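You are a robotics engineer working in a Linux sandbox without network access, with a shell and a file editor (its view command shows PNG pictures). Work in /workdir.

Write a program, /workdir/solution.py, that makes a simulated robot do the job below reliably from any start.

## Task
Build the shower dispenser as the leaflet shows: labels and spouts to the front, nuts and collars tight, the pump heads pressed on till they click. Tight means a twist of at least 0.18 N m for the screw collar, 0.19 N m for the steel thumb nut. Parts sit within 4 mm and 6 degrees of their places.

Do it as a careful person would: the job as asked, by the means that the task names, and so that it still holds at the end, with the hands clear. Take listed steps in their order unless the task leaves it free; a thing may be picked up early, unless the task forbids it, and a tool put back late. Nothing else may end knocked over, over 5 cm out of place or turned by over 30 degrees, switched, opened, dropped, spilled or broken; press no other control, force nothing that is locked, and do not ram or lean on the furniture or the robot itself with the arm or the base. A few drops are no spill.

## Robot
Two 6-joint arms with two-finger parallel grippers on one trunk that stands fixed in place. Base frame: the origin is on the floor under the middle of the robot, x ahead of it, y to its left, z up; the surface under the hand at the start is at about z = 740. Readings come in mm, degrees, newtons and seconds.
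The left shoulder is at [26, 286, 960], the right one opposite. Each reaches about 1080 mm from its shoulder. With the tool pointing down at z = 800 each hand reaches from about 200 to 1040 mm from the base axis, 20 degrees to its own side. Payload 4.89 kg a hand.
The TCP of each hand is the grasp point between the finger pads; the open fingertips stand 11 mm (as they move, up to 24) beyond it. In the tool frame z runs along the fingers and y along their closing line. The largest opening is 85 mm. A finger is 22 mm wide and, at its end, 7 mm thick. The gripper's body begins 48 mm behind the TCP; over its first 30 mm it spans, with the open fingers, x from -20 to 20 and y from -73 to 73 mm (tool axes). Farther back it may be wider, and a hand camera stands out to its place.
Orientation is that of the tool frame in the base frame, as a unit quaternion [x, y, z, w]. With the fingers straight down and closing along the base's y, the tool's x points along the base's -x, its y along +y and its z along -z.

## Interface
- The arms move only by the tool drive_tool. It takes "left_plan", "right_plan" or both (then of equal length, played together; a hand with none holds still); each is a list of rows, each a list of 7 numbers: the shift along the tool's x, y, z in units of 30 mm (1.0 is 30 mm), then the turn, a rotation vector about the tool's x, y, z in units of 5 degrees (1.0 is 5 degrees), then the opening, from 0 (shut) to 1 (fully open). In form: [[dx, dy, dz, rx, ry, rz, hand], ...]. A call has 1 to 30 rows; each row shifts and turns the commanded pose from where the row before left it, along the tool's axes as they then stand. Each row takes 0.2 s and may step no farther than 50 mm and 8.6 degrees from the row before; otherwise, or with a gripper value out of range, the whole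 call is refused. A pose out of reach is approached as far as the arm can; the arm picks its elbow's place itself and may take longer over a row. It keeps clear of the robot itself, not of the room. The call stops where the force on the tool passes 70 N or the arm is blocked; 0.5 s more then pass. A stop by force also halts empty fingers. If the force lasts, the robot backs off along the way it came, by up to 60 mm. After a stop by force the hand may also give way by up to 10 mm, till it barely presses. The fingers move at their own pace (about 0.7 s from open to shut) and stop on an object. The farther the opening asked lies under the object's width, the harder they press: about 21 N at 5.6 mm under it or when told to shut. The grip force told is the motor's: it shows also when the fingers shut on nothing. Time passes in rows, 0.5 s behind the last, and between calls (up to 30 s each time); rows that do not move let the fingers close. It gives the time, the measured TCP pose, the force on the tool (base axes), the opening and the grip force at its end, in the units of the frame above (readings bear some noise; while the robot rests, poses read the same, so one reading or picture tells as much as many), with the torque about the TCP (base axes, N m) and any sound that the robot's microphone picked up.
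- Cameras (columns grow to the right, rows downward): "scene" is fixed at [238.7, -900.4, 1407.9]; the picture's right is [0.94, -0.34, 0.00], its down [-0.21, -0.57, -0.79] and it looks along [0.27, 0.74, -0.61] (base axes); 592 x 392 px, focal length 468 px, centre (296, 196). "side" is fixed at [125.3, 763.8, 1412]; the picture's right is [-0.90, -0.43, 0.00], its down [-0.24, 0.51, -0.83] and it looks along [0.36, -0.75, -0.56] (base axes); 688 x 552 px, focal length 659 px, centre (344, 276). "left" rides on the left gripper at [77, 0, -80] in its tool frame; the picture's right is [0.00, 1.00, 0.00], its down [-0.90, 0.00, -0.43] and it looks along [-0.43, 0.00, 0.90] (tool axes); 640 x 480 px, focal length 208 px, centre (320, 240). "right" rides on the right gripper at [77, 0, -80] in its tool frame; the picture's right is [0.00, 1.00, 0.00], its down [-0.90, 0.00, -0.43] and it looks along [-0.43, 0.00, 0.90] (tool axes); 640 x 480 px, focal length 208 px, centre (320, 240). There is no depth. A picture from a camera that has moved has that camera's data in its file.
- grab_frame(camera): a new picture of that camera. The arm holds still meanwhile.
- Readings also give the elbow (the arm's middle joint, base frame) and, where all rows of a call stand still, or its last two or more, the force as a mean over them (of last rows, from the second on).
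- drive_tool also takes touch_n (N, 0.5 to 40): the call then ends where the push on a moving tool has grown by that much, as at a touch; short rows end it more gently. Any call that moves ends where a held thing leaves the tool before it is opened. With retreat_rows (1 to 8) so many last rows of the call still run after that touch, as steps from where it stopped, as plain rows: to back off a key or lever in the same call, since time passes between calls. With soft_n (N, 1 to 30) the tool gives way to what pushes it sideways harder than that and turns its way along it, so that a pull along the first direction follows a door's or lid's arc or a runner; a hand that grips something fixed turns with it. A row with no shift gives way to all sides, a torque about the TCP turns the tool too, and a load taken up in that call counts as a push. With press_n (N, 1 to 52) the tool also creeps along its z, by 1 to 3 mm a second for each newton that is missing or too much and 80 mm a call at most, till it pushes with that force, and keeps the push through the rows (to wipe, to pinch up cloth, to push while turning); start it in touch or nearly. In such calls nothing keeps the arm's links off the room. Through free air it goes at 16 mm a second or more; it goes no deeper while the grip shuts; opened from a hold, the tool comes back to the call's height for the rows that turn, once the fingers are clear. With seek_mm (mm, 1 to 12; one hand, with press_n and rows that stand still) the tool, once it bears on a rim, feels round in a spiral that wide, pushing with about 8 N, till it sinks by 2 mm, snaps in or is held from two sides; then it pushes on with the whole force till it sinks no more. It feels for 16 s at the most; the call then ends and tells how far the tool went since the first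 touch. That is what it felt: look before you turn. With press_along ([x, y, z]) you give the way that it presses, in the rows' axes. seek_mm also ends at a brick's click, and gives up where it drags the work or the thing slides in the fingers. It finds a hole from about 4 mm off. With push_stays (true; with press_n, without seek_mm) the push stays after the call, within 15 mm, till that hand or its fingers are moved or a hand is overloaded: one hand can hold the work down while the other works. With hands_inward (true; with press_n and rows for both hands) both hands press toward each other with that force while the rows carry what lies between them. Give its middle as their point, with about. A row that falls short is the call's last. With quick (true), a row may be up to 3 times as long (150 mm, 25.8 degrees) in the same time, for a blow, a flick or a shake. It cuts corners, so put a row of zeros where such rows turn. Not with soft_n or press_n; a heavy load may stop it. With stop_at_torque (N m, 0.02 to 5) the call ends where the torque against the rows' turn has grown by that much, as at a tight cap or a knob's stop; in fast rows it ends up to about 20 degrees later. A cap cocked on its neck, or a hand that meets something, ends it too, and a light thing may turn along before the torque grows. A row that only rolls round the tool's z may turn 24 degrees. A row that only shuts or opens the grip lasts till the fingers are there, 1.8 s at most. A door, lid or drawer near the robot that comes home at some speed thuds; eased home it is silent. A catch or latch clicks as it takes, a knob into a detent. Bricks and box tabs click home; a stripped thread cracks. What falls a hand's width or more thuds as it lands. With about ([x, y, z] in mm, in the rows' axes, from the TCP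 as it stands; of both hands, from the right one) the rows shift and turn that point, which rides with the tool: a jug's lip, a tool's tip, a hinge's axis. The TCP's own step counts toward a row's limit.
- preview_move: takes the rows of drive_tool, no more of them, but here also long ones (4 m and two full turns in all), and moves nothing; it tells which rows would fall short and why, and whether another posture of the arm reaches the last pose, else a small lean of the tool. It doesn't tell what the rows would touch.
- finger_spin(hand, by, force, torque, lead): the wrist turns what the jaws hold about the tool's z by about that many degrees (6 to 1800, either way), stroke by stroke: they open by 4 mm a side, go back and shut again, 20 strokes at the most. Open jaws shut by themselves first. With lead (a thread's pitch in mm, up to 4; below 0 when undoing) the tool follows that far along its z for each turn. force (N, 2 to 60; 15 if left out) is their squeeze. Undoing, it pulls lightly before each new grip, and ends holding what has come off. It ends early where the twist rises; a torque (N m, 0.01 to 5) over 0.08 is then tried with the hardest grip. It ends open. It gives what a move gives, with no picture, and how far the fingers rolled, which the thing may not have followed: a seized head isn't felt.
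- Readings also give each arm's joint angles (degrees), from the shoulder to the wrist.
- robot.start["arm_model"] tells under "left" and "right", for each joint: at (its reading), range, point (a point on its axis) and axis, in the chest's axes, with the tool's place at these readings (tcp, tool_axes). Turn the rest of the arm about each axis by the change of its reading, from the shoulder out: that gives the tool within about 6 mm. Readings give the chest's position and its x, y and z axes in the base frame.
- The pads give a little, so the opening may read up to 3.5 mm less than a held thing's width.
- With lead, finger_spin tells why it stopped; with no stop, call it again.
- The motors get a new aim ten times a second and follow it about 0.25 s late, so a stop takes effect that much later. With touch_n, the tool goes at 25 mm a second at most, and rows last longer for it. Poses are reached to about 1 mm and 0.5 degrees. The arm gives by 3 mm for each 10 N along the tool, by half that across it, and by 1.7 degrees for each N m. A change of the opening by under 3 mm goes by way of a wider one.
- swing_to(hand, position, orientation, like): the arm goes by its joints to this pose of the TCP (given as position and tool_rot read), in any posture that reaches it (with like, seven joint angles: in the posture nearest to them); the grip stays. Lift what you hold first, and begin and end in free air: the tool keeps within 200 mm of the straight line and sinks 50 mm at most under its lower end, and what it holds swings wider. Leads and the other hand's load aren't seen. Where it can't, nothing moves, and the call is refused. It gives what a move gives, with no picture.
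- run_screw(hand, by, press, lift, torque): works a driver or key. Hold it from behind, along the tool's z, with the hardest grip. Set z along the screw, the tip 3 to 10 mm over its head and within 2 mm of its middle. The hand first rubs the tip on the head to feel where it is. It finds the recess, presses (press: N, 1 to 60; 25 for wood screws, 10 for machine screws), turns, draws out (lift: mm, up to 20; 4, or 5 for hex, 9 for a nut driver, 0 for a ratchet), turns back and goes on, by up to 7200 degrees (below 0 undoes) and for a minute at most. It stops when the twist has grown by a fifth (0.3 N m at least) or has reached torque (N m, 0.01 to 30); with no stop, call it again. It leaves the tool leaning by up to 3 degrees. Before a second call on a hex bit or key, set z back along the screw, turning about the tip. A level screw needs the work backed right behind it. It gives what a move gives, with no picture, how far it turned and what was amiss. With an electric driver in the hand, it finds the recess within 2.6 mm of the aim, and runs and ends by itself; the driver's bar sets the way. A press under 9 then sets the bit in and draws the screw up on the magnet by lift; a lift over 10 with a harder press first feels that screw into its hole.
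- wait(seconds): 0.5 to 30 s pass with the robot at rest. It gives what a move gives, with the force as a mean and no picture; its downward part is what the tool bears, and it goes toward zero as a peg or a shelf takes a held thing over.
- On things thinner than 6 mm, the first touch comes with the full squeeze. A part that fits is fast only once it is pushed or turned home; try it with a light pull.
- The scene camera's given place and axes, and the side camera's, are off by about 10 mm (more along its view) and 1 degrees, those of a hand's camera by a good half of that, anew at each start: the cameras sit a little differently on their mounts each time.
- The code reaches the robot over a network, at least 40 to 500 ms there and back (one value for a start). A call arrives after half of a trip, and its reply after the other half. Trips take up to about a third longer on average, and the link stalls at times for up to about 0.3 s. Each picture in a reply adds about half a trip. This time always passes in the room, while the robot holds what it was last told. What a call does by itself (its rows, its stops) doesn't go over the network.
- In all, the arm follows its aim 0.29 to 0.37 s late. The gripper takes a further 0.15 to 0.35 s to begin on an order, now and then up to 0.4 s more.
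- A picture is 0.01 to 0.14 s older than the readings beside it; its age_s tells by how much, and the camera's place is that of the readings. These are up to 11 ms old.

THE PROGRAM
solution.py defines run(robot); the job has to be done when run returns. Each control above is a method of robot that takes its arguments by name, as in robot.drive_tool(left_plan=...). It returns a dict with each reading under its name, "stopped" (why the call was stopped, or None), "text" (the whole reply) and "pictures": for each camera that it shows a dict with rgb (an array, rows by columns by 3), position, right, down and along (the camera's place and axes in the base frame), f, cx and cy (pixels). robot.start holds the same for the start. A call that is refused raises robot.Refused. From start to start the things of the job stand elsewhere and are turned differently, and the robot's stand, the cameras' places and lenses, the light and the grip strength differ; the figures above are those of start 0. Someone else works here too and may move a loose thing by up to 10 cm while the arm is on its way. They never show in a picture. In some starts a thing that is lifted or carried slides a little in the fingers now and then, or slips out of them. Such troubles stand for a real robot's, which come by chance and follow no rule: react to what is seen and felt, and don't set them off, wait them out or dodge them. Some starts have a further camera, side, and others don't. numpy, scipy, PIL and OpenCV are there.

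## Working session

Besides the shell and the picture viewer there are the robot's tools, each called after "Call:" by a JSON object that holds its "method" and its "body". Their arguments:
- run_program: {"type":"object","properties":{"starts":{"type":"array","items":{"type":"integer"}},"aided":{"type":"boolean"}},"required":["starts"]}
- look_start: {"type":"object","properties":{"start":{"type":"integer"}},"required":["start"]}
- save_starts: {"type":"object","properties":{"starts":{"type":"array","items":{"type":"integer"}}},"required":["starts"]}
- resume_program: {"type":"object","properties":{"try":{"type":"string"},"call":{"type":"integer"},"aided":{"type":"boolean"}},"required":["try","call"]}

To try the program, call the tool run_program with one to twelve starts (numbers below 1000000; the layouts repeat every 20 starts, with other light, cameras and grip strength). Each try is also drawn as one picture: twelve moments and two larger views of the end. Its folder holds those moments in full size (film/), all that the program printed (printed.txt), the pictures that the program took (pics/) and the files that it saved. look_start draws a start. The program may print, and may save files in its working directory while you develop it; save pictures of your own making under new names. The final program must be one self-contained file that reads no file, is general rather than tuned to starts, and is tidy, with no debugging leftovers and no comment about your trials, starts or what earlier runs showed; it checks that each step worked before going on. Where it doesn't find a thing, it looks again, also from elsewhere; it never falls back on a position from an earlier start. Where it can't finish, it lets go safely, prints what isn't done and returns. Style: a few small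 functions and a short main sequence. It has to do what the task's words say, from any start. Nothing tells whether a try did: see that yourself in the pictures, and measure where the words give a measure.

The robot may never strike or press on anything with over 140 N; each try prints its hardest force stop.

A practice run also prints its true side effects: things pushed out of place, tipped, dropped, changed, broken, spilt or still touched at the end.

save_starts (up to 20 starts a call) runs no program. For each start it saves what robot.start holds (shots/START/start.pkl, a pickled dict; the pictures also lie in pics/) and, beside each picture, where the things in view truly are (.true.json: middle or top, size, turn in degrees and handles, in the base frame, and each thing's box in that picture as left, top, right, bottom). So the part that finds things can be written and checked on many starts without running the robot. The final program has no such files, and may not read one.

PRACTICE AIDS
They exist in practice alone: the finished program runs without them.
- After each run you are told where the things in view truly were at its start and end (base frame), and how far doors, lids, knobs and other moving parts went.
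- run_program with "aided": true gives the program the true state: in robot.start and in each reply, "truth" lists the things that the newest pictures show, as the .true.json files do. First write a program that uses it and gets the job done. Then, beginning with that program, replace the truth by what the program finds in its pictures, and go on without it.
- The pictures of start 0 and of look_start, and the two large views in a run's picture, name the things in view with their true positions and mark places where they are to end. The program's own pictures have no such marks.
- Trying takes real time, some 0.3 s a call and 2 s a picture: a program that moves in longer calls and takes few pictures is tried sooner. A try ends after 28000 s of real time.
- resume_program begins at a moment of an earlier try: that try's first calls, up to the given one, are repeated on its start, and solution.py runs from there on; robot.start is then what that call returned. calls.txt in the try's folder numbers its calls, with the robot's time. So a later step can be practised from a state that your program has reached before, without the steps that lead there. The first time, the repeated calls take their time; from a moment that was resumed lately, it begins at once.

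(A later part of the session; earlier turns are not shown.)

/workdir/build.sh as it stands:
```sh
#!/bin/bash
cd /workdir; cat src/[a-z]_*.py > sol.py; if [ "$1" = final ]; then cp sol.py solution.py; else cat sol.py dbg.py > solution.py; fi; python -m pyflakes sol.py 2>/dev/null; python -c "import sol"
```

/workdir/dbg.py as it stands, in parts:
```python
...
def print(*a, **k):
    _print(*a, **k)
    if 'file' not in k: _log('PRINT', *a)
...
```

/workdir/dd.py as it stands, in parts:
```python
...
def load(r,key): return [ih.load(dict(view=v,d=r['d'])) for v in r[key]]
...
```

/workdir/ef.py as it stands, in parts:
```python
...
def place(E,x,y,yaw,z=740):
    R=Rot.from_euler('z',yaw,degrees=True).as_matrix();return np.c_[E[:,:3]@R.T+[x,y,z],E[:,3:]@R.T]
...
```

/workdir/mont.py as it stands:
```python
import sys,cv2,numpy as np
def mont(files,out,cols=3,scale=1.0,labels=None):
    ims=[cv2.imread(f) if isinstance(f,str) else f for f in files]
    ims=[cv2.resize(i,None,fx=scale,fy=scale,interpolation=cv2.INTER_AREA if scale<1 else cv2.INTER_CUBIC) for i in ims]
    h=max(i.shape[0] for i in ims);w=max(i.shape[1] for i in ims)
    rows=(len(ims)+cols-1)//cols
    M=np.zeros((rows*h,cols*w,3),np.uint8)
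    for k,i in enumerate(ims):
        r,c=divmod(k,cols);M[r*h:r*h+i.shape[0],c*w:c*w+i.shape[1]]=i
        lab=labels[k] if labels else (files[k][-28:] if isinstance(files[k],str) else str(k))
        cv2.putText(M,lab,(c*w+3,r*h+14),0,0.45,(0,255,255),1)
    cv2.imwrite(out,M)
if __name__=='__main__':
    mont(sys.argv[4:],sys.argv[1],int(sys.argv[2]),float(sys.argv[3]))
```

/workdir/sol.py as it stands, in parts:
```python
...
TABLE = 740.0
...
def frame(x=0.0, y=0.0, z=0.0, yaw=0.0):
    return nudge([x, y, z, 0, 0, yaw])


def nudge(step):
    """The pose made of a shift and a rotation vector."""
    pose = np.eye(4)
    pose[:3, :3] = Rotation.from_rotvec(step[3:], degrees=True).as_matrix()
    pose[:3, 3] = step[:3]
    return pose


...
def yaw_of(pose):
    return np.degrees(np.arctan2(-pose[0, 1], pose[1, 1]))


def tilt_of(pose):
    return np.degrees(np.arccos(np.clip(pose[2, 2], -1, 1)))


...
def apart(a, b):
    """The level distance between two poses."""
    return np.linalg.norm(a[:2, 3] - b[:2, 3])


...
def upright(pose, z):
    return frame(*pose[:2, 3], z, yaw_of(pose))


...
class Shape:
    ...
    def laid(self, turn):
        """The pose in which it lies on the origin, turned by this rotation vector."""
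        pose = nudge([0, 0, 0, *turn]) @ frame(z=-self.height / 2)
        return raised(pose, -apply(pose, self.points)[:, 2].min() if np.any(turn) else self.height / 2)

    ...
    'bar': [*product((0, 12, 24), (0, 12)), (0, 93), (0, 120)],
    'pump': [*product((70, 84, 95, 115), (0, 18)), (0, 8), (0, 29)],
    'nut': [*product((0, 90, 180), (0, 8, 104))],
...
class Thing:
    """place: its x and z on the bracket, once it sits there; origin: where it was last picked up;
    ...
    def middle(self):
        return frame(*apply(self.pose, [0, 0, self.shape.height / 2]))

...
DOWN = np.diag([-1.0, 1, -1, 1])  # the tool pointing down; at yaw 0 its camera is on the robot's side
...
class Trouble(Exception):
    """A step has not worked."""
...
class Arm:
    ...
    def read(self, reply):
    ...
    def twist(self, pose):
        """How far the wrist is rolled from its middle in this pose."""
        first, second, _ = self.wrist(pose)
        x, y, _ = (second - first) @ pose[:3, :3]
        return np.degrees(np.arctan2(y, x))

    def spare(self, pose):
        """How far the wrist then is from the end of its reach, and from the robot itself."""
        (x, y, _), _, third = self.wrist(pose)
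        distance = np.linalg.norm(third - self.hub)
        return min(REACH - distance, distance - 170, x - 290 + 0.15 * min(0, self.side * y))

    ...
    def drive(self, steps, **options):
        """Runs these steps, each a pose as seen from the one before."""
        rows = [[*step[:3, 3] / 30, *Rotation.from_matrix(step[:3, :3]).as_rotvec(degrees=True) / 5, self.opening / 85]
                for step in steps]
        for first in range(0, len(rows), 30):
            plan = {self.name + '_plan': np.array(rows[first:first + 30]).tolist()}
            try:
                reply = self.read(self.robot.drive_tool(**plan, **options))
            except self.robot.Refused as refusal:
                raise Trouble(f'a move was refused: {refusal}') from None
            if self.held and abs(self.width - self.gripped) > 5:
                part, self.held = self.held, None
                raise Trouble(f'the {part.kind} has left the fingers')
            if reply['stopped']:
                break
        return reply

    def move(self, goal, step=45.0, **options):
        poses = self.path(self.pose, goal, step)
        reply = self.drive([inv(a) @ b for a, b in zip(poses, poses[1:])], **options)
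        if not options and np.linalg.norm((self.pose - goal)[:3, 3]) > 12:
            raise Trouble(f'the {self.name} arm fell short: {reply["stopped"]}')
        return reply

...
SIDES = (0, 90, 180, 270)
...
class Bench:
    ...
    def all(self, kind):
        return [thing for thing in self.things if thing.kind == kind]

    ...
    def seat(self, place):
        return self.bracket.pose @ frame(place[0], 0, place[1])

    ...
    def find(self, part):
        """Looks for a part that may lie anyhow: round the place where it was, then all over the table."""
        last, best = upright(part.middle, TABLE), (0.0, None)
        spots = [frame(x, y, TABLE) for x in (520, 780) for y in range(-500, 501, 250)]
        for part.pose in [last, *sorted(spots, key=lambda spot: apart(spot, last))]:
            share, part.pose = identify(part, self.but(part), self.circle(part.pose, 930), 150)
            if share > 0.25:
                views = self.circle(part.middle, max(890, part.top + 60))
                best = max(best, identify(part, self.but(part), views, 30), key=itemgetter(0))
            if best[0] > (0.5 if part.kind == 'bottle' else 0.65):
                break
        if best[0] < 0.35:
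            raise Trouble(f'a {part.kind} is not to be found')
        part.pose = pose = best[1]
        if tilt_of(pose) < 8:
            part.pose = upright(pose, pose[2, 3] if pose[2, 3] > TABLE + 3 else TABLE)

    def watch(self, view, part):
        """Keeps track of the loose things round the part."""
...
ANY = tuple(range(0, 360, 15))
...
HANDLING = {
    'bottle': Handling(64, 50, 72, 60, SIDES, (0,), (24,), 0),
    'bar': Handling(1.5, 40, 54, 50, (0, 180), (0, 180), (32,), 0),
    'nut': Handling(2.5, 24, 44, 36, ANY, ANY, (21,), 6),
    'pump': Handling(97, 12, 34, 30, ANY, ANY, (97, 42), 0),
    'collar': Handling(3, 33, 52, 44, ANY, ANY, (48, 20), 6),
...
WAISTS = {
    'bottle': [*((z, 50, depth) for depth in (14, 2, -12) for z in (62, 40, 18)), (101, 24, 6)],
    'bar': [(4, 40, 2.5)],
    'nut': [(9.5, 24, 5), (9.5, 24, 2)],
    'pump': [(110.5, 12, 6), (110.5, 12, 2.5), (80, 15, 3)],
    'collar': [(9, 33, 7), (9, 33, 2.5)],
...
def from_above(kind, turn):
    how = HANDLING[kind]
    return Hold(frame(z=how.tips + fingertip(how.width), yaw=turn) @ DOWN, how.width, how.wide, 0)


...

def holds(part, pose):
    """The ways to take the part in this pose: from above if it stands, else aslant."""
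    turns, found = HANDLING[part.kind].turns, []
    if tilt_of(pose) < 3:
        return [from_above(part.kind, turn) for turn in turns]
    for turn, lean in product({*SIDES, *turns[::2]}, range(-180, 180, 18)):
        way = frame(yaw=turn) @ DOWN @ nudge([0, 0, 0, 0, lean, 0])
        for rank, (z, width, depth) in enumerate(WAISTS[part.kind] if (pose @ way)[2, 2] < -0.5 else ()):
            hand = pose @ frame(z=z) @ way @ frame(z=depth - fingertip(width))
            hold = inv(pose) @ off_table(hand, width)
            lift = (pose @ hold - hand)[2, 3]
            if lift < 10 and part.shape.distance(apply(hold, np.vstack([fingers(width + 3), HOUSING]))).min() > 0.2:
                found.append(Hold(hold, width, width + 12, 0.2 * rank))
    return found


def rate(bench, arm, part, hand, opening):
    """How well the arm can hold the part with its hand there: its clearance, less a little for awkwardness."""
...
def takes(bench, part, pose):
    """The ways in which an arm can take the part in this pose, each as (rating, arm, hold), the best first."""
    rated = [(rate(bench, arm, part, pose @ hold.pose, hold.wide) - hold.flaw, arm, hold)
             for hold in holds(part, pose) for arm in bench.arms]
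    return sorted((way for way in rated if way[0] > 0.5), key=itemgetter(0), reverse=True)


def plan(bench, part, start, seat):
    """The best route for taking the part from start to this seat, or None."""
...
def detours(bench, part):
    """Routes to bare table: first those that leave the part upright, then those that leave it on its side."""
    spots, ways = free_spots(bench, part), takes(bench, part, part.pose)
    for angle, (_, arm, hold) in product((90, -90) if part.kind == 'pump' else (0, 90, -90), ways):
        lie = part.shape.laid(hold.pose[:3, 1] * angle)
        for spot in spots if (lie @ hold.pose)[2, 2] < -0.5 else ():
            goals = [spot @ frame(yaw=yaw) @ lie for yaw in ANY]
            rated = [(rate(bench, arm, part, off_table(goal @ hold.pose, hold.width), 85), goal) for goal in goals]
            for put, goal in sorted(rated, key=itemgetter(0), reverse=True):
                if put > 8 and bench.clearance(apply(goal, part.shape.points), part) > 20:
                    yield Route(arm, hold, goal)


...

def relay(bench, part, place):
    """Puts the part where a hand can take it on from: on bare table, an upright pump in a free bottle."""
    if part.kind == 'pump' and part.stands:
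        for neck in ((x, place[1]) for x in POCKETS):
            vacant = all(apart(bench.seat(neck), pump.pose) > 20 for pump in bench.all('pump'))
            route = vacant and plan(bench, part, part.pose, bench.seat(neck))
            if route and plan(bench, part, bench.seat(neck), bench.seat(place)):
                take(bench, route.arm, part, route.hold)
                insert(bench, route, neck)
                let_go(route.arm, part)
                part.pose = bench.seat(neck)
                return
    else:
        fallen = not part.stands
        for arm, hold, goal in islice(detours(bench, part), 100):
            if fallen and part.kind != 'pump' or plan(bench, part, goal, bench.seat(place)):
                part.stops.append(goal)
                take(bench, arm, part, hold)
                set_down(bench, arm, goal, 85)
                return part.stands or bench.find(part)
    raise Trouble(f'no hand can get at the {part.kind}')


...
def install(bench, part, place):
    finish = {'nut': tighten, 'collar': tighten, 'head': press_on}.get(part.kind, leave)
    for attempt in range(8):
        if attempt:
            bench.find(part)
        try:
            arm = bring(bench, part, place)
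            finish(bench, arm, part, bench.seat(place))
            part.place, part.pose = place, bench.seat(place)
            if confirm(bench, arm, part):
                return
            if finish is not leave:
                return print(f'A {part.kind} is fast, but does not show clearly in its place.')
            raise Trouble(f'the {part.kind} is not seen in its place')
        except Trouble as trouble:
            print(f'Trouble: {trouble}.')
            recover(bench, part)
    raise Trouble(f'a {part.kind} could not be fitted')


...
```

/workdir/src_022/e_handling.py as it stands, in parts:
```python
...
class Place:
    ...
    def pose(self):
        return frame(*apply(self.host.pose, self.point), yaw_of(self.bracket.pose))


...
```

```bash
cd /workdir; cp -r src src_029; python - <<'E'
import re
def sub(f,a,b):
    s=open(f).read(); assert s.count(a)==1,(f,a,s.count(a)); open(f,'w').write(s.replace(a,b))
sub('src/c_arm.py',"if self.held and abs(self.width - self.gripped) > 5:","if self.held and (self.width < self.gripped - 5 or 'left the tool' in reply['text']):")
sub('src/c_arm.py',"""        if not options and np.linalg.norm((self.pose - goal)[:3, 3]) > 12:""","""        if 'left the tool' in reply['text']:
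            return self.move(goal, step, **options)
        if not options and np.linalg.norm((self.pose - goal)[:3, 3]) > 12:""")
sub('src/a_shapes.py',"(0, 18)), (0, 8), (0, 29)],","(0, 18)), (90, 101), (0, 8), (0, 29)],")
sub('src/d_bench.py','''then all over the table."""
        last, best = upright(part.middle, TABLE), (0.0, None)
''','''then all over the table.
        Tells whether it was found."""
        last = upright(part.middle, TABLE)
        best = 0.35, last
''')
sub('src/d_bench.py','''        if best[0] < 0.35:
            raise Trouble(f'a {part.kind} is not to be found')
        part.pose = pose = best[1]
        if tilt_of(pose) < 8:
            part.pose = upright(pose, pose[2, 3] if pose[2, 3] > TABLE + 3 else TABLE)
''','''        part.pose = pose = best[1]
        if tilt_of(pose) < 8:
            part.pose = upright(pose, pose[2, 3] if pose[2, 3] > TABLE + 3 else TABLE)
        return pose is not last
''')
sub('src/f_job.py','''        if attempt:
            bench.find(part)
        try:
''','''        try:
            if attempt and not bench.find(part):
                break
''')
sub('src/e_handling.py','''def holds(part, pose):
    """The ways to take the part in this pose: from above if it stands, else aslant."""
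    turns, found = HANDLING[part.kind].turns, []
    if tilt_of(pose) < 3:
        return [from_above(part.kind, turn) for turn in turns]
    for turn, lean in product({*SIDES, *turns[::2]}, range(-180, 180, 18)):
        way = frame(yaw=turn) @ DOWN @ nudge([0, 0, 0, 0, lean, 0])
        for rank, (z, width, depth) in enumerate(WAISTS[part.kind] if (pose @ way)[2, 2] < -0.5 else ()):
''','''def holds(part, pose):
    """The ways to take the part in this pose: from above if it stands, else aslant, or by its two ends."""
    turns, height, found = HANDLING[part.kind].turns, part.shape.height, []
    if tilt_of(pose) < 3:
        return [from_above(part.kind, turn) for turn in turns]
    ways = [(frame(yaw=turn) @ DOWN @ nudge([0, 0, 0, 0, lean, 0]), WAISTS[part.kind])
            for turn, lean in product({*SIDES, *turns[::2]}, range(-180, 180, 18))]
    ways += [(frame(yaw=turn) @ nudge([0, 0, 0, side, 0, 0]), [(height / 2, height, 5)] * (height < 30))
             for turn, side in product(ANY, (90, -90))]
    for way, waists in ways:
        for rank, (z, width, depth) in enumerate(waists if (pose @ way)[2, 2] < -0.5 else ()):
''')
sub('src/e_handling.py',"lie = part.shape.laid(hold.pose[:3, 1] * angle)","lie = part.shape.laid(hold.pose[:3, int(abs(hold.pose[2, 1]) < 0.5)] * angle)")
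sub('src/e_handling.py','''def relay(bench, part, place):''','''def leads_on(bench, part, pose, place):
    """Whether the part, put down in this pose, would be a step nearer to its place."""
    if part.stands or part.kind == 'pump':
        return bool(plan(bench, part, pose, bench.seat(place)))
    return tilt_of(pose) < 3 or any(hold.pose[2, 2] < -0.5 and hold.pose[2, 0] > 0 for *_, hold in takes(bench, part, pose))


def relay(bench, part, place):''')
sub('src/e_handling.py','''        fallen = not part.stands
        for arm, hold, goal in islice(detours(bench, part), 100):
            if fallen and part.kind != 'pump' or plan(bench, part, goal, bench.seat(place)):
''','''        for arm, hold, goal in islice(detours(bench, part), 100):
            if leads_on(bench, part, goal, place):
''')
E
./build.sh; cat > tp4.py <<'E'
import sys,time,pickle
from sol import *
class R: start=pickle.load(open('shots/0/start.pkl','rb'))
def d(arm,hand): return f"{arm.name[0]} tilt{180-tilt_of(hand):.0f} cam{hand[2,0]:+.1f} tw{arm.twist(hand):.0f} sp{arm.spare(hand):.0f}"
for run in sys.argv[1:]:
  seen=[]
  for n,k,c,p0,p,q,others,opt,views,truth in pickle.load(open(f'runs/{run}/snaps.pkl','rb')):
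    if opt.get('identify')!=30 or q<.6 or tilt_of(p)<8 or any(apart(p,s)<5 for s in seen): continue
    seen.append(p)
    b=Bench(R);b.things=[]
    for kk,pp,cc,pl in others: t=Thing(kk,pp,cc);t.place=pl;b.things.append(t)
    part=Thing(k,p,c);b.things.append(part);b.bracket=b.all('bracket')[0]
    t0=time.time();W=takes(b,part,p)
    out=f"{run} #{n} {k} at {part.middle[:3,3].round()} t{tilt_of(p):.0f}: {len(W)} takes best {W[0][0] if W else 0:.1f}"
    for i,rt in enumerate(islice(detours(b,part),100)):
        if leads_on(b,part,rt.goal,(0,29)):
            out+=f" || #{i} w{rt.hold.width} {rate(b,rt.arm,part,p@rt.hold.pose,rt.hold.wide):.1f} {d(rt.arm,p@rt.hold.pose)} -> {d(rt.arm,rt.goal@rt.hold.pose)} lands {rt.goal[:2,3].round()} y{yaw_of(rt.goal):.0f} t{tilt_of(rt.goal):.0f}";break
    print(out,f'{time.time()-t0:.1f}s',flush=True)
E
export OMP_NUM_THREADS=1 OPENBLAS_NUM_THREADS=1; python tp4.py 029_start183 029_start188 029_start180
```

```text
Traceback (most recent call last):
  File "/workdir/tp4.py", line 13, in <module>
    t0=time.time();W=takes(b,part,p)
                     ~~~~~^^^^^^^^^^
  File "/workdir/sol.py", line 998, in takes
    for hold in holds(part, pose) for arm in bench.arms]
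                ~~~~~^^^^^^^^^^^^
  File "/workdir/sol.py", line 974, in holds
    ways += [(frame(yaw=turn) @ nudge([0, 0, 0, side, 0, 0]), [(height / 2, height, 5)] * (height < 30))
                                                              ~~~~~~~~~~~~~~~~~~~~~~~~~~^~~~~~~~~~~~~~~
TypeError: can't multiply sequence by non-int of type 'numpy.bool'
```

```bash
cd /workdir; python - <<'E'
def sub(f,a,b):
    s=open(f).read(); assert s.count(a)==1,(f,a,s.count(a)); open(f,'w').write(s.replace(a,b))
sub('src/e_handling.py','''    ways += [(frame(yaw=turn) @ nudge([0, 0, 0, side, 0, 0]), [(height / 2, height, 5)] * (height < 30))
             for turn, side in product(ANY, (90, -90))]
''','''    if height < 30:
        ways += [(frame(yaw=turn) @ nudge([0, 0, 0, side, 0, 0]), [(height / 2, height, 5)]) for turn in ANY for side in (90, -90)]
''')
E
./build.sh; export OMP_NUM_THREADS=1 OPENBLAS_NUM_THREADS=1; python tp4.py 029_start183 029_start188 029_start180
```

```text
029_start183 #186 bottle at [585. 146. 769.] t85: 140 takes best 11.0 || #0 w50 5.5 l tilt31 cam+0.5 tw-28 sp190 -> l tilt54 cam-0.8 tw26 sp101 lands [574. 330.] y30 t0 4.0s
029_start183 #478 pump at [ 651. -244.  750.] t84: 1 takes best 4.6 || #0 w15 5.0 r tilt10 cam+0.1 tw-104 sp267 -> r tilt0 cam-0.0 tw61 sp164 lands [454.  31.] y-90 t90 3.6s
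029_start183 #524 pump at [453. -30. 749.] t85: 89 takes best 11.7 || #0 w12 11.7 l tilt13 cam+0.2 tw-46 sp148 -> l tilt18 cam+0.3 tw-54 sp98 lands [469. -31.] y-105 t90 3.2s
029_start183 #595 pump at [ 652. -218.  753.] t90: 12 takes best 9.7 || #0 w12 9.9 r tilt30 cam-0.0 tw-90 sp159 -> r tilt0 cam-0.0 tw84 sp137 lands [484. -83.] y120 t90 3.6s
029_start183 #621 pump at [ 628. -215.  752.] t90: 4 takes best 9.7 || #0 w12 9.9 r tilt33 cam+0.0 tw54 sp187 -> r tilt0 cam-0.0 tw64 sp164 lands [454.  31.] y-90 t90 3.5s
029_start183 #657 pump at [ 637. -215.  752.] t90: 4 takes best 8.5 || #0 w12 8.7 r tilt25 cam+0.0 tw59 sp219 -> r tilt0 cam-0.0 tw64 sp164 lands [454.  31.] y-90 t90 3.7s
029_start183 #817 pump at [455. -36. 749.] t85: 87 takes best 11.8 || #0 w12 11.8 l tilt13 cam+0.2 tw-33 sp171 -> l tilt18 cam+0.3 tw-54 sp98 lands [469. -31.] y-105 t90 3.8s
029_start183 #1046 head at [562.  68. 752.] t90: 12 takes best 1.9 || #0 w19.3 1.8 l tilt39 cam-0.6 tw28 sp107 -> l tilt0 cam-0.0 tw-7 sp194 lands [479.  82.] y60 t90 1.7s
029_start188 #131 bottle at [668. 331. 765.] t91: 124 takes best 11.5 || #0 w50 11.4 l tilt37 cam-0.6 tw-71 sp268 -> l tilt54 cam+0.8 tw52 sp275 lands [555. 180.] y-105 t0 3.2s
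029_start188 #261 bottle at [527. -78. 768.] t85: 154 takes best 11.9 || #0 w50 11.8 r tilt32 cam-0.5 tw-11 sp104 -> r tilt54 cam+0.8 tw33 sp94 lands [555.   0.] y-90 t0 2.7s
029_start188 #623 collar at [569.  -9. 749.] t179: 162 takes best 12.0 || #0 w33 11.2 l tilt53 cam+0.8 tw-62 sp155 -> l tilt36 cam-0.6 tw-3 sp99 lands [517.  34.] y150 t90 8.0s
029_start188 #663 collar at [528.  36. 755.] t90: 66 takes best 12.0 || #0 w33 1.5 r tilt36 cam-0.6 tw136 sp197 -> r tilt54 cam+0.8 tw35 sp115 lands [555. -30.] y-90 t0 4.3s
029_start188 #715 collar at [561. -18. 757.] t89: 51 takes best 12.0 || #0 w33 12.0 l tilt1 cam-0.0 tw-1 sp254 -> l tilt0 cam-0.0 tw-3 sp235 lands [517.  34.] y-30 t90 1.7s
029_start188 #763 collar at [583.  24. 756.] t90: 28 takes best 11.9 || #1 w33 11.9 l tilt0 cam+0.0 tw11 sp259 -> l tilt0 cam+0.0 tw-14 sp247 lands [548. -24.] y-45 t90 2.0s
029_start188 #806 collar at [525.  93. 756.] t91: 64 takes best 11.9 || #2 w33 11.9 l tilt1 cam+0.0 tw6 sp238 -> l tilt0 cam-0.0 tw-17 sp265 lands [548.   6.] y-45 t90 5.8s
029_start188 #868 collar at [555. -90. 756.] t90: 49 takes best 11.8 || #0 w33 1.9 r tilt36 cam-0.6 tw148 sp244 -> r tilt54 cam+0.8 tw46 sp138 lands [555.   0.] y-75 t0 2.8s
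029_start188 #941 collar at [ 492. -183.  756.] t90: 57 takes best 11.8 || #2 w33 11.6 l tilt8 cam-0.0 tw-3 sp180 -> l tilt0 cam+0.0 tw-17 sp265 lands [548.   6.] y-45 t90 2.6s
029_start188 #986 collar at [554. 152. 757.] t89: 57 takes best 12.0 || #2 w33 12.0 l tilt1 cam-0.0 tw-0 sp261 -> l tilt0 cam+0.0 tw-17 sp265 lands [548.   6.] y-45 t90 2.5s
029_start188 #1049 collar at [ 431. -123.  756.] t90: 76 takes best 11.9 || #0 w33 10.6 r tilt37 cam-0.6 tw141 sp206 -> r tilt54 cam+0.8 tw46 sp137 lands [555.   0.] y-75 t0 4.5s
029_start180 #479 pump at [ 636. -192.  749.] t84: 32 takes best 11.3 || #0 w12 11.3 r tilt15 cam+0.2 tw52 sp191 -> r tilt18 cam+0.3 tw5 sp66 lands [481.  77.] y45 t90 2.3s
029_start180 #583 pump at [ 616. -229.  749.] t84: 33 takes best 11.8 || #0 w12 11.8 r tilt12 cam+0.2 tw18 sp219 -> r tilt18 cam+0.3 tw5 sp66 lands [481.  77.] y45 t90 2.5s
```

```bash
cd /workdir; awk '/met something/,0' runs/029_start188/log.txt | grep "identify\|set_down\|grasp\|DROP\|PRINT\|confirm" | cut -c1-170 | head -50; cat fd6.py; cat dd.py | head -40
```

```text
[2000 #875] PRINT Trouble: the fingers have met something.
[2018 #884] identify collar 150 q 0.76 (547.1,-85.9,756.3 y-30.5 t89.7)  err[-0.1, 0.5, 0.4] Tyaw 60.0 Ttilt 90
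[2051 #890] identify collar 30 q 0.81 (547.1,-86.0,756.1 y-30.1 t89.3)  err[-0.1, 0.5, 0.2] Tyaw 60.0 Ttilt 90
[2072 #892] grasp left (-15.9,-0.0,9.0 y0.0 t90.0) w33 hand (555.1,-90.2,772.1 y-29.4 t179.3) twist 6
[2094 #905] set_down (488.4,-173.6,756.5 y-45.0 t90.0) hand (494.4,-179.8,772.2 y-44.7 t179.8) twist -1
[2131 #935] identify collar 150 q 0.49 (497.7,-186.5,746.0 y154.7 t35.2)  err[1.1, -1.1, -3.7] Tyaw -135.0 Ttilt 90
[2165 #941] identify collar 30 q 0.74 (485.3,-176.5,756.3 y-44.4 t89.7)  err[-0.3, 0.2, -0.7] Tyaw -135.0 Ttilt 90
[2186 #943] grasp left (-15.9,0.0,9.0 y-0.0 t90.0) w33 hand (493.0,-181.1,772.1 y-44.5 t172.4) twist -3
[2207 #957] set_down (546.1,152.3,756.5 y-15.0 t90.0) hand (554.8,149.7,772.3 y-14.7 t180.0) twist 0
[2236 #980] identify collar 150 q 0.81 (545.6,153.9,755.6 y-14.9 t89.6)  err[0.3, -0.4, -1.4] Tyaw -105.0 Ttilt 90
[2269 #986] identify collar 30 q 0.77 (545.6,154.2,756.9 y-14.9 t89.2)  err[0.2, -0.1, -0.0] Tyaw -105.0 Ttilt 90
[2288 #988] grasp left (-15.9,-0.0,9.0 y0.0 t90.0) w33 hand (553.5,151.8,772.9 y-15.0 t179.1) twist -0
[2299 #997] set_down (428.4,-113.6,756.5 y-45.0 t90.0) hand (435.2,-120.6,771.8 y-45.0 t179.6) twist -2
[2337 #1028] identify collar 150 q 0.50 (435.8,-127.3,748.5 y156.5 t34.3)  err[0.6, -1.4, -1.0] Tyaw -135.0 Ttilt 90
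[2368 #1034] identify collar 30 q 0.46 (435.3,-125.8,745.9 y152.6 t29.6)  err[0.7, -0.2, -3.2] Tyaw -135.0 Ttilt 90
[2397 #1042] identify collar 150 q 0.41 (429.5,-127.2,751.8 y31.8 t41.5)  err[3.6, -1.1, 1.5] Tyaw -135.0 Ttilt 90
[2431 #1049] identify collar 30 q 0.78 (424.6,-116.8,756.1 y-44.2 t90.2)  err[0.1, -0.0, -0.9] Tyaw -135.0 Ttilt 90
[2452 #1051] grasp right (-13.6,0.1,18.3 y180.0 t126.0) w33 hand (436.2,-131.5,769.5 y136.2 t142.8) twist 141
[2471 #1060] set_down (434.8,-180.0,740.0 y-135.0 t0.0) hand (443.9,-171.1,759.0 y45.1 t126.0) twist 12
[2494 #1079] PRINT Trouble: no hand can bring the collar to its place.
[2510 #1087] identify collar 150 q 0.88 (434.8,-180.3,740.1 y0.3 t2.0)  err[0.1, -0.2, 0.1] Tyaw 58.0 Ttilt 0
[2542 #1093] identify collar 30 q 0.85 (435.1,-180.1,739.7 y80.2 t1.1)  err[0.3, 0.0, -0.3] Tyaw 58.0 Ttilt 0
[2577 #1100] grasp left (0.0,0.0,25.9 y-135.0 t180.0) w33 hand (434.9,-179.8,765.9 y-54.1 t180.0) twist -7
[2694 #1147] confirm collar True sc 0.42 q 0.61 err[-0.3, 0.3, 0.0] Tyaw 78.0 Ttilt 0 yaw -83.0
[2701 #1150] grasp left (0.0,0.0,25.9 y45.0 t180.0) w33 hand (423.3,-246.4,765.9 y-44.6 t180.0) twist 7
[2716 #1160] DROP collar (631.5,-50.1,916.1 y-73.8 t0.7)
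[2716 #1160] PRINT Trouble: the collar was let fall.
[2736 #1171] identify collar 150 q 0.82 (580.0,-71.6,739.8 y-1.3 t3.2)  err[-0.5, 0.3, -0.2] Tyaw 99.0 Ttilt 0
[2767 #1177] identify collar 30 q 0.87 (581.0,-72.4,739.6 y91.0 t1.2)  err[0.0, -0.2, -0.4] Tyaw 99.0 Ttilt 0
[2798 #1183] grasp left (0.0,0.0,25.9 y-135.0 t180.0) w33 hand (580.5,-72.0,765.9 y-43.4 t180.0) twist -11
[2906 #1229] confirm collar True sc 0.42 q 0.57 err[-0.1, 0.3, 0.0] Tyaw 108.0 Ttilt 0 yaw -83.1
[2919 #1234] grasp right (0.0,0.0,25.9 y105.0 t180.0) w33 hand (481.9,-254.9,765.9 y-0.8 t180.0) twist -5
[3024 #1268] confirm collar True sc 0.41 q 0.65 err[-0.3, 0.8, 0.0] Tyaw 88.0 Ttilt 0 yaw -83.0
[3032 #1273] grasp left (0.0,0.0,26.6 y75.0 t180.0) w24 hand (514.1,252.2,766.6 y-5.5 t180.0) twist -1
[3054 #1293] grasp left (0.0,0.0,26.6 y74.8 t180.0) w24 hand (665.6,89.0,912.6 y-8.2 t180.0) twist 9
[3069 #1306] confirm head True sc 0.55 q 0.77 err[-0.5, 0.8, -0.4] Tyaw -83.0 Ttilt 0 yaw -82.9
[3073 #1309] grasp left (0.0,0.0,26.6 y90.0 t180.0) w24 hand (481.7,340.2,766.6 y7.6 t180.0) twist 0
[3096 #1330] grasp left (0.0,0.0,26.6 y89.5 t180.0) w24 hand (675.1,12.1,912.6 y6.5 t180.0) twist 30
[3111 #1343] confirm head True sc 0.48 q 0.77 err[-0.8, 0.2, -0.4] Tyaw -83.0 Ttilt 0 yaw -83.0
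[3116 #1346] grasp left (0.0,0.0,26.6 y120.0 t180.0) w24 hand (589.4,415.4,766.6 y-19.7 t180.0) twist -34
[3141 #1366] grasp left (0.0,0.0,26.6 y120.0 t180.0) w24 hand (684.3,-65.2,912.6 y37.2 t180.0) twist 65
[3157 #1380] confirm head True sc 0.49 q 0.84 err[-1.1, 0.5, -0.4] Tyaw -83.0 Ttilt 0 yaw -83.0
[3157 #1380] PRINT The dispenser is built.
import sys,time,os
from dd import *
from sol import *
from lay import kind_of
def centre(t): return apply(t.pose,[0,{'head':-11.7}.get(t.kind,0),t.shape.height/2])
COL=lambda k,c:'light' if k in('nut','collar','pump') else c
def known(r,cache):
    O=[]
    for k,p,c,pl in r['things']:
        t=Thing(k,p,c);t.place=pl;O.append(t)
    T=r['truth'][0]
    for id,(k,c,p) in cache.items():
        if id[:3]==r['id'][:3] and id<r['id']:
            t=Thing(k,p,c)
            if any(kind_of(u['name'])==k and np.linalg.norm(centre(t)-u['centre'])<8 for u in r['all']) and np.linalg.norm(centre(t)-T['centre'])>6: O.append(t)
    return O
if __name__=='__main__':
    cache=pickle.load(open('fall.pkl','rb'))
    import sol
    for r in drops():
        if r['kind'] not in sys.argv[1].split(',') or 'near' not in r or sys.argv[3:] and r['id'] not in sys.argv[3:]: continue
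        T=r['truth'][0];key=sys.argv[2];views=[l[0] for l in load(r,key)];t0=time.time()
        part=Thing(r['kind'],frame(*T['centre'])@frame(7,-9) if key=='near' else r['drop'],COL(r['kind'],r['colour']))
        ALLQ=[];rf=sol.refit
        def spy(t,*a,**k):
            q=rf(t,*a,**k);ALLQ.append((q,np.linalg.norm(centre(t)-T['centre']),tilt_of(t.pose)));return q
        sol.refit=spy
        q,part.pose=identify(part,known(r,cache),views,30 if key=='near' else 150);sol.refit=rf
        e=np.linalg.norm(centre(part)-T['centre']);ok=e<(6 if r['kind']!='head' else 10) and abs(tilt_of(part.pose)-T['tilt'])<17
        good=[(round(a[0],2),len(ALLQ)-i) for i,a in enumerate(ALLQ) if a[1]<(6 if r['kind']!='head' else 10) and abs(a[2]-T['tilt'])<17]
        print('OK ' if ok else 'BAD',r['id'],r['kind'],f"z{T['centre'][2]:.0f} t{T['tilt']} d{np.linalg.norm(r['drop'][:2,3]-T['centre'][:2]):.0f} -> q{q:.2f} e{e:.0f} T{tilt_of(part.pose):.0f}",'best true',max(good,default=None),f'{time.time()-t0:.0f}s',flush=True)
import pickle,glob,numpy as np,cv2,ih,sol as S
from mont import mont
def drops():
    R=[]
    for d in sorted(glob.glob('runs/024_start*')):
        for i,r in enumerate(pickle.load(open(d+'/drops.pkl','rb'))):
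            r['d']=d;r['id']=f"{d[-3:]}.{i}";R.append(r)
    return R
def load(r,key): return [ih.load(dict(view=v,d=r['d'])) for v in r[key]]
def crop(view,rgb,c,rad,size=200):
    p=view.project(np.array(c,float));dist=np.linalg.norm(view.eye-c);h=int(rad*view.focal/dist*1.1)+4
    im=cv2.getRectSubPix(np.ascontiguousarray(rgb[...,::-1]),(2*h,2*h),(float(p[0]),float(p[1])))
    return cv2.resize((255*(im/255)**.7).astype(np.uint8),(size,size),interpolation=cv2.INTER_CUBIC)
if __name__=='__main__':
    R=[r for r in drops() if r['kind']!='all']
    for kind in ('bottle','pump','collar','head','nut'):
        ims=[];lab=[]
        for r in R:
            if r['kind']!=kind or not r['truth']: continue
            t=r['truth'][0]
            print(r['id'],kind,r['drop'][:3,3].round(),t['centre'],t.get('size'),t['yaw'],t['tilt'],'dist %.0f'%np.linalg.norm(r['drop'][:2,3]-t['centre'][:2]),len(r['truth']))
            if 'near' in r:
                for v,rgb,tool in load(r,'near'):
                    ims.append(crop(v,rgb,t['centre'],{'bottle':90,'pump':80}.get(kind,32)));lab.append(f"{r['id']} z{t['centre'][2]:.0f} t{t['tilt']}")
        mont(ims,f'v/d_{kind}.png',9,1,lab)
```

```bash
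cd /workdir; python - <<'E'
def sub(f,a,b):
    s=open(f).read(); assert s.count(a)==1,(f,a,s.count(a)); open(f,'w').write(s.replace(a,b))
sub('src/e_handling.py',"""    return tilt_of(pose) < 3 or any(hold.pose[2, 2] < -0.5 and hold.pose[2, 0] > 0 for *_, hold in takes(bench, part, pose))
""","""    righting = (rating for rating, _, hold in takes(bench, part, pose) if hold.pose[2, 2] < -0.5 and hold.pose[2, 0] > 0)
    return tilt_of(pose) < 3 or next(righting, 0) > 9
""")
E
./build.sh; export OMP_NUM_THREADS=1 OPENBLAS_NUM_THREADS=1; python tp4.py 029_start183 029_start188 | grep -v "pump\|bottle"
```

```text
029_start183 #1046 head at [562.  68. 752.] t90: 12 takes best 1.9 || #0 w19.3 1.8 l tilt39 cam-0.6 tw28 sp107 -> l tilt0 cam-0.0 tw-7 sp194 lands [479.  82.] y60 t90 1.7s
029_start188 #623 collar at [569.  -9. 749.] t179: 162 takes best 12.0 || #5 w33 11.2 l tilt53 cam+0.8 tw-62 sp155 -> l tilt36 cam-0.6 tw-112 sp313 lands [529.  38.] y60 t90 9.0s
029_start188 #663 collar at [528.  36. 755.] t90: 66 takes best 12.0 || #0 w33 1.5 r tilt36 cam-0.6 tw136 sp197 -> r tilt54 cam+0.8 tw35 sp115 lands [555. -30.] y-90 t0 4.7s
029_start188 #715 collar at [561. -18. 757.] t89: 51 takes best 12.0 || #2 w33 12.0 l tilt1 cam-0.0 tw-1 sp254 -> l tilt0 cam-0.0 tw-18 sp235 lands [518.  36.] y-45 t90 2.5s
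029_start188 #763 collar at [583.  24. 756.] t90: 28 takes best 11.9 || #9 w33 11.9 l tilt0 cam+0.0 tw11 sp259 -> l tilt0 cam+0.0 tw-74 sp247 lands [557. -21.] y-105 t90 5.4s
029_start188 #806 collar at [525.  93. 756.] t91: 64 takes best 11.9 || #10 w33 11.9 l tilt1 cam+0.0 tw6 sp238 -> l tilt0 cam-0.0 tw-77 sp265 lands [557.   9.] y-105 t90 8.6s
029_start188 #868 collar at [555. -90. 756.] t90: 49 takes best 11.8 || #0 w33 1.9 r tilt36 cam-0.6 tw148 sp244 -> r tilt54 cam+0.8 tw46 sp138 lands [555.   0.] y-75 t0 2.9s
029_start188 #941 collar at [ 492. -183.  756.] t90: 57 takes best 11.8 || #10 w33 11.6 l tilt8 cam-0.0 tw-3 sp180 -> l tilt0 cam+0.0 tw-77 sp265 lands [557.   9.] y-105 t90 5.7s
029_start188 #986 collar at [554. 152. 757.] t89: 57 takes best 12.0 || #10 w33 12.0 l tilt1 cam-0.0 tw-0 sp261 -> l tilt0 cam+0.0 tw-77 sp265 lands [557.   9.] y-105 t90 5.8s
029_start188 #1049 collar at [ 431. -123.  756.] t90: 76 takes best 11.9 || #0 w33 10.6 r tilt37 cam-0.6 tw141 sp206 -> r tilt54 cam+0.8 tw46 sp137 lands [555.   0.] y-75 t0 4.4s
```

```bash
cd /workdir; ./build.sh; tail -3 solution.py
```

```text
    try: _run(_Robot(robot))
    except Exception: _log(_tb.format_exc()); _print(_tb.format_exc()[-600:])
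    _pk.dump(_S['snaps'], open('snaps.pkl', 'wb')); _log('cpu', _time.process_time())
```

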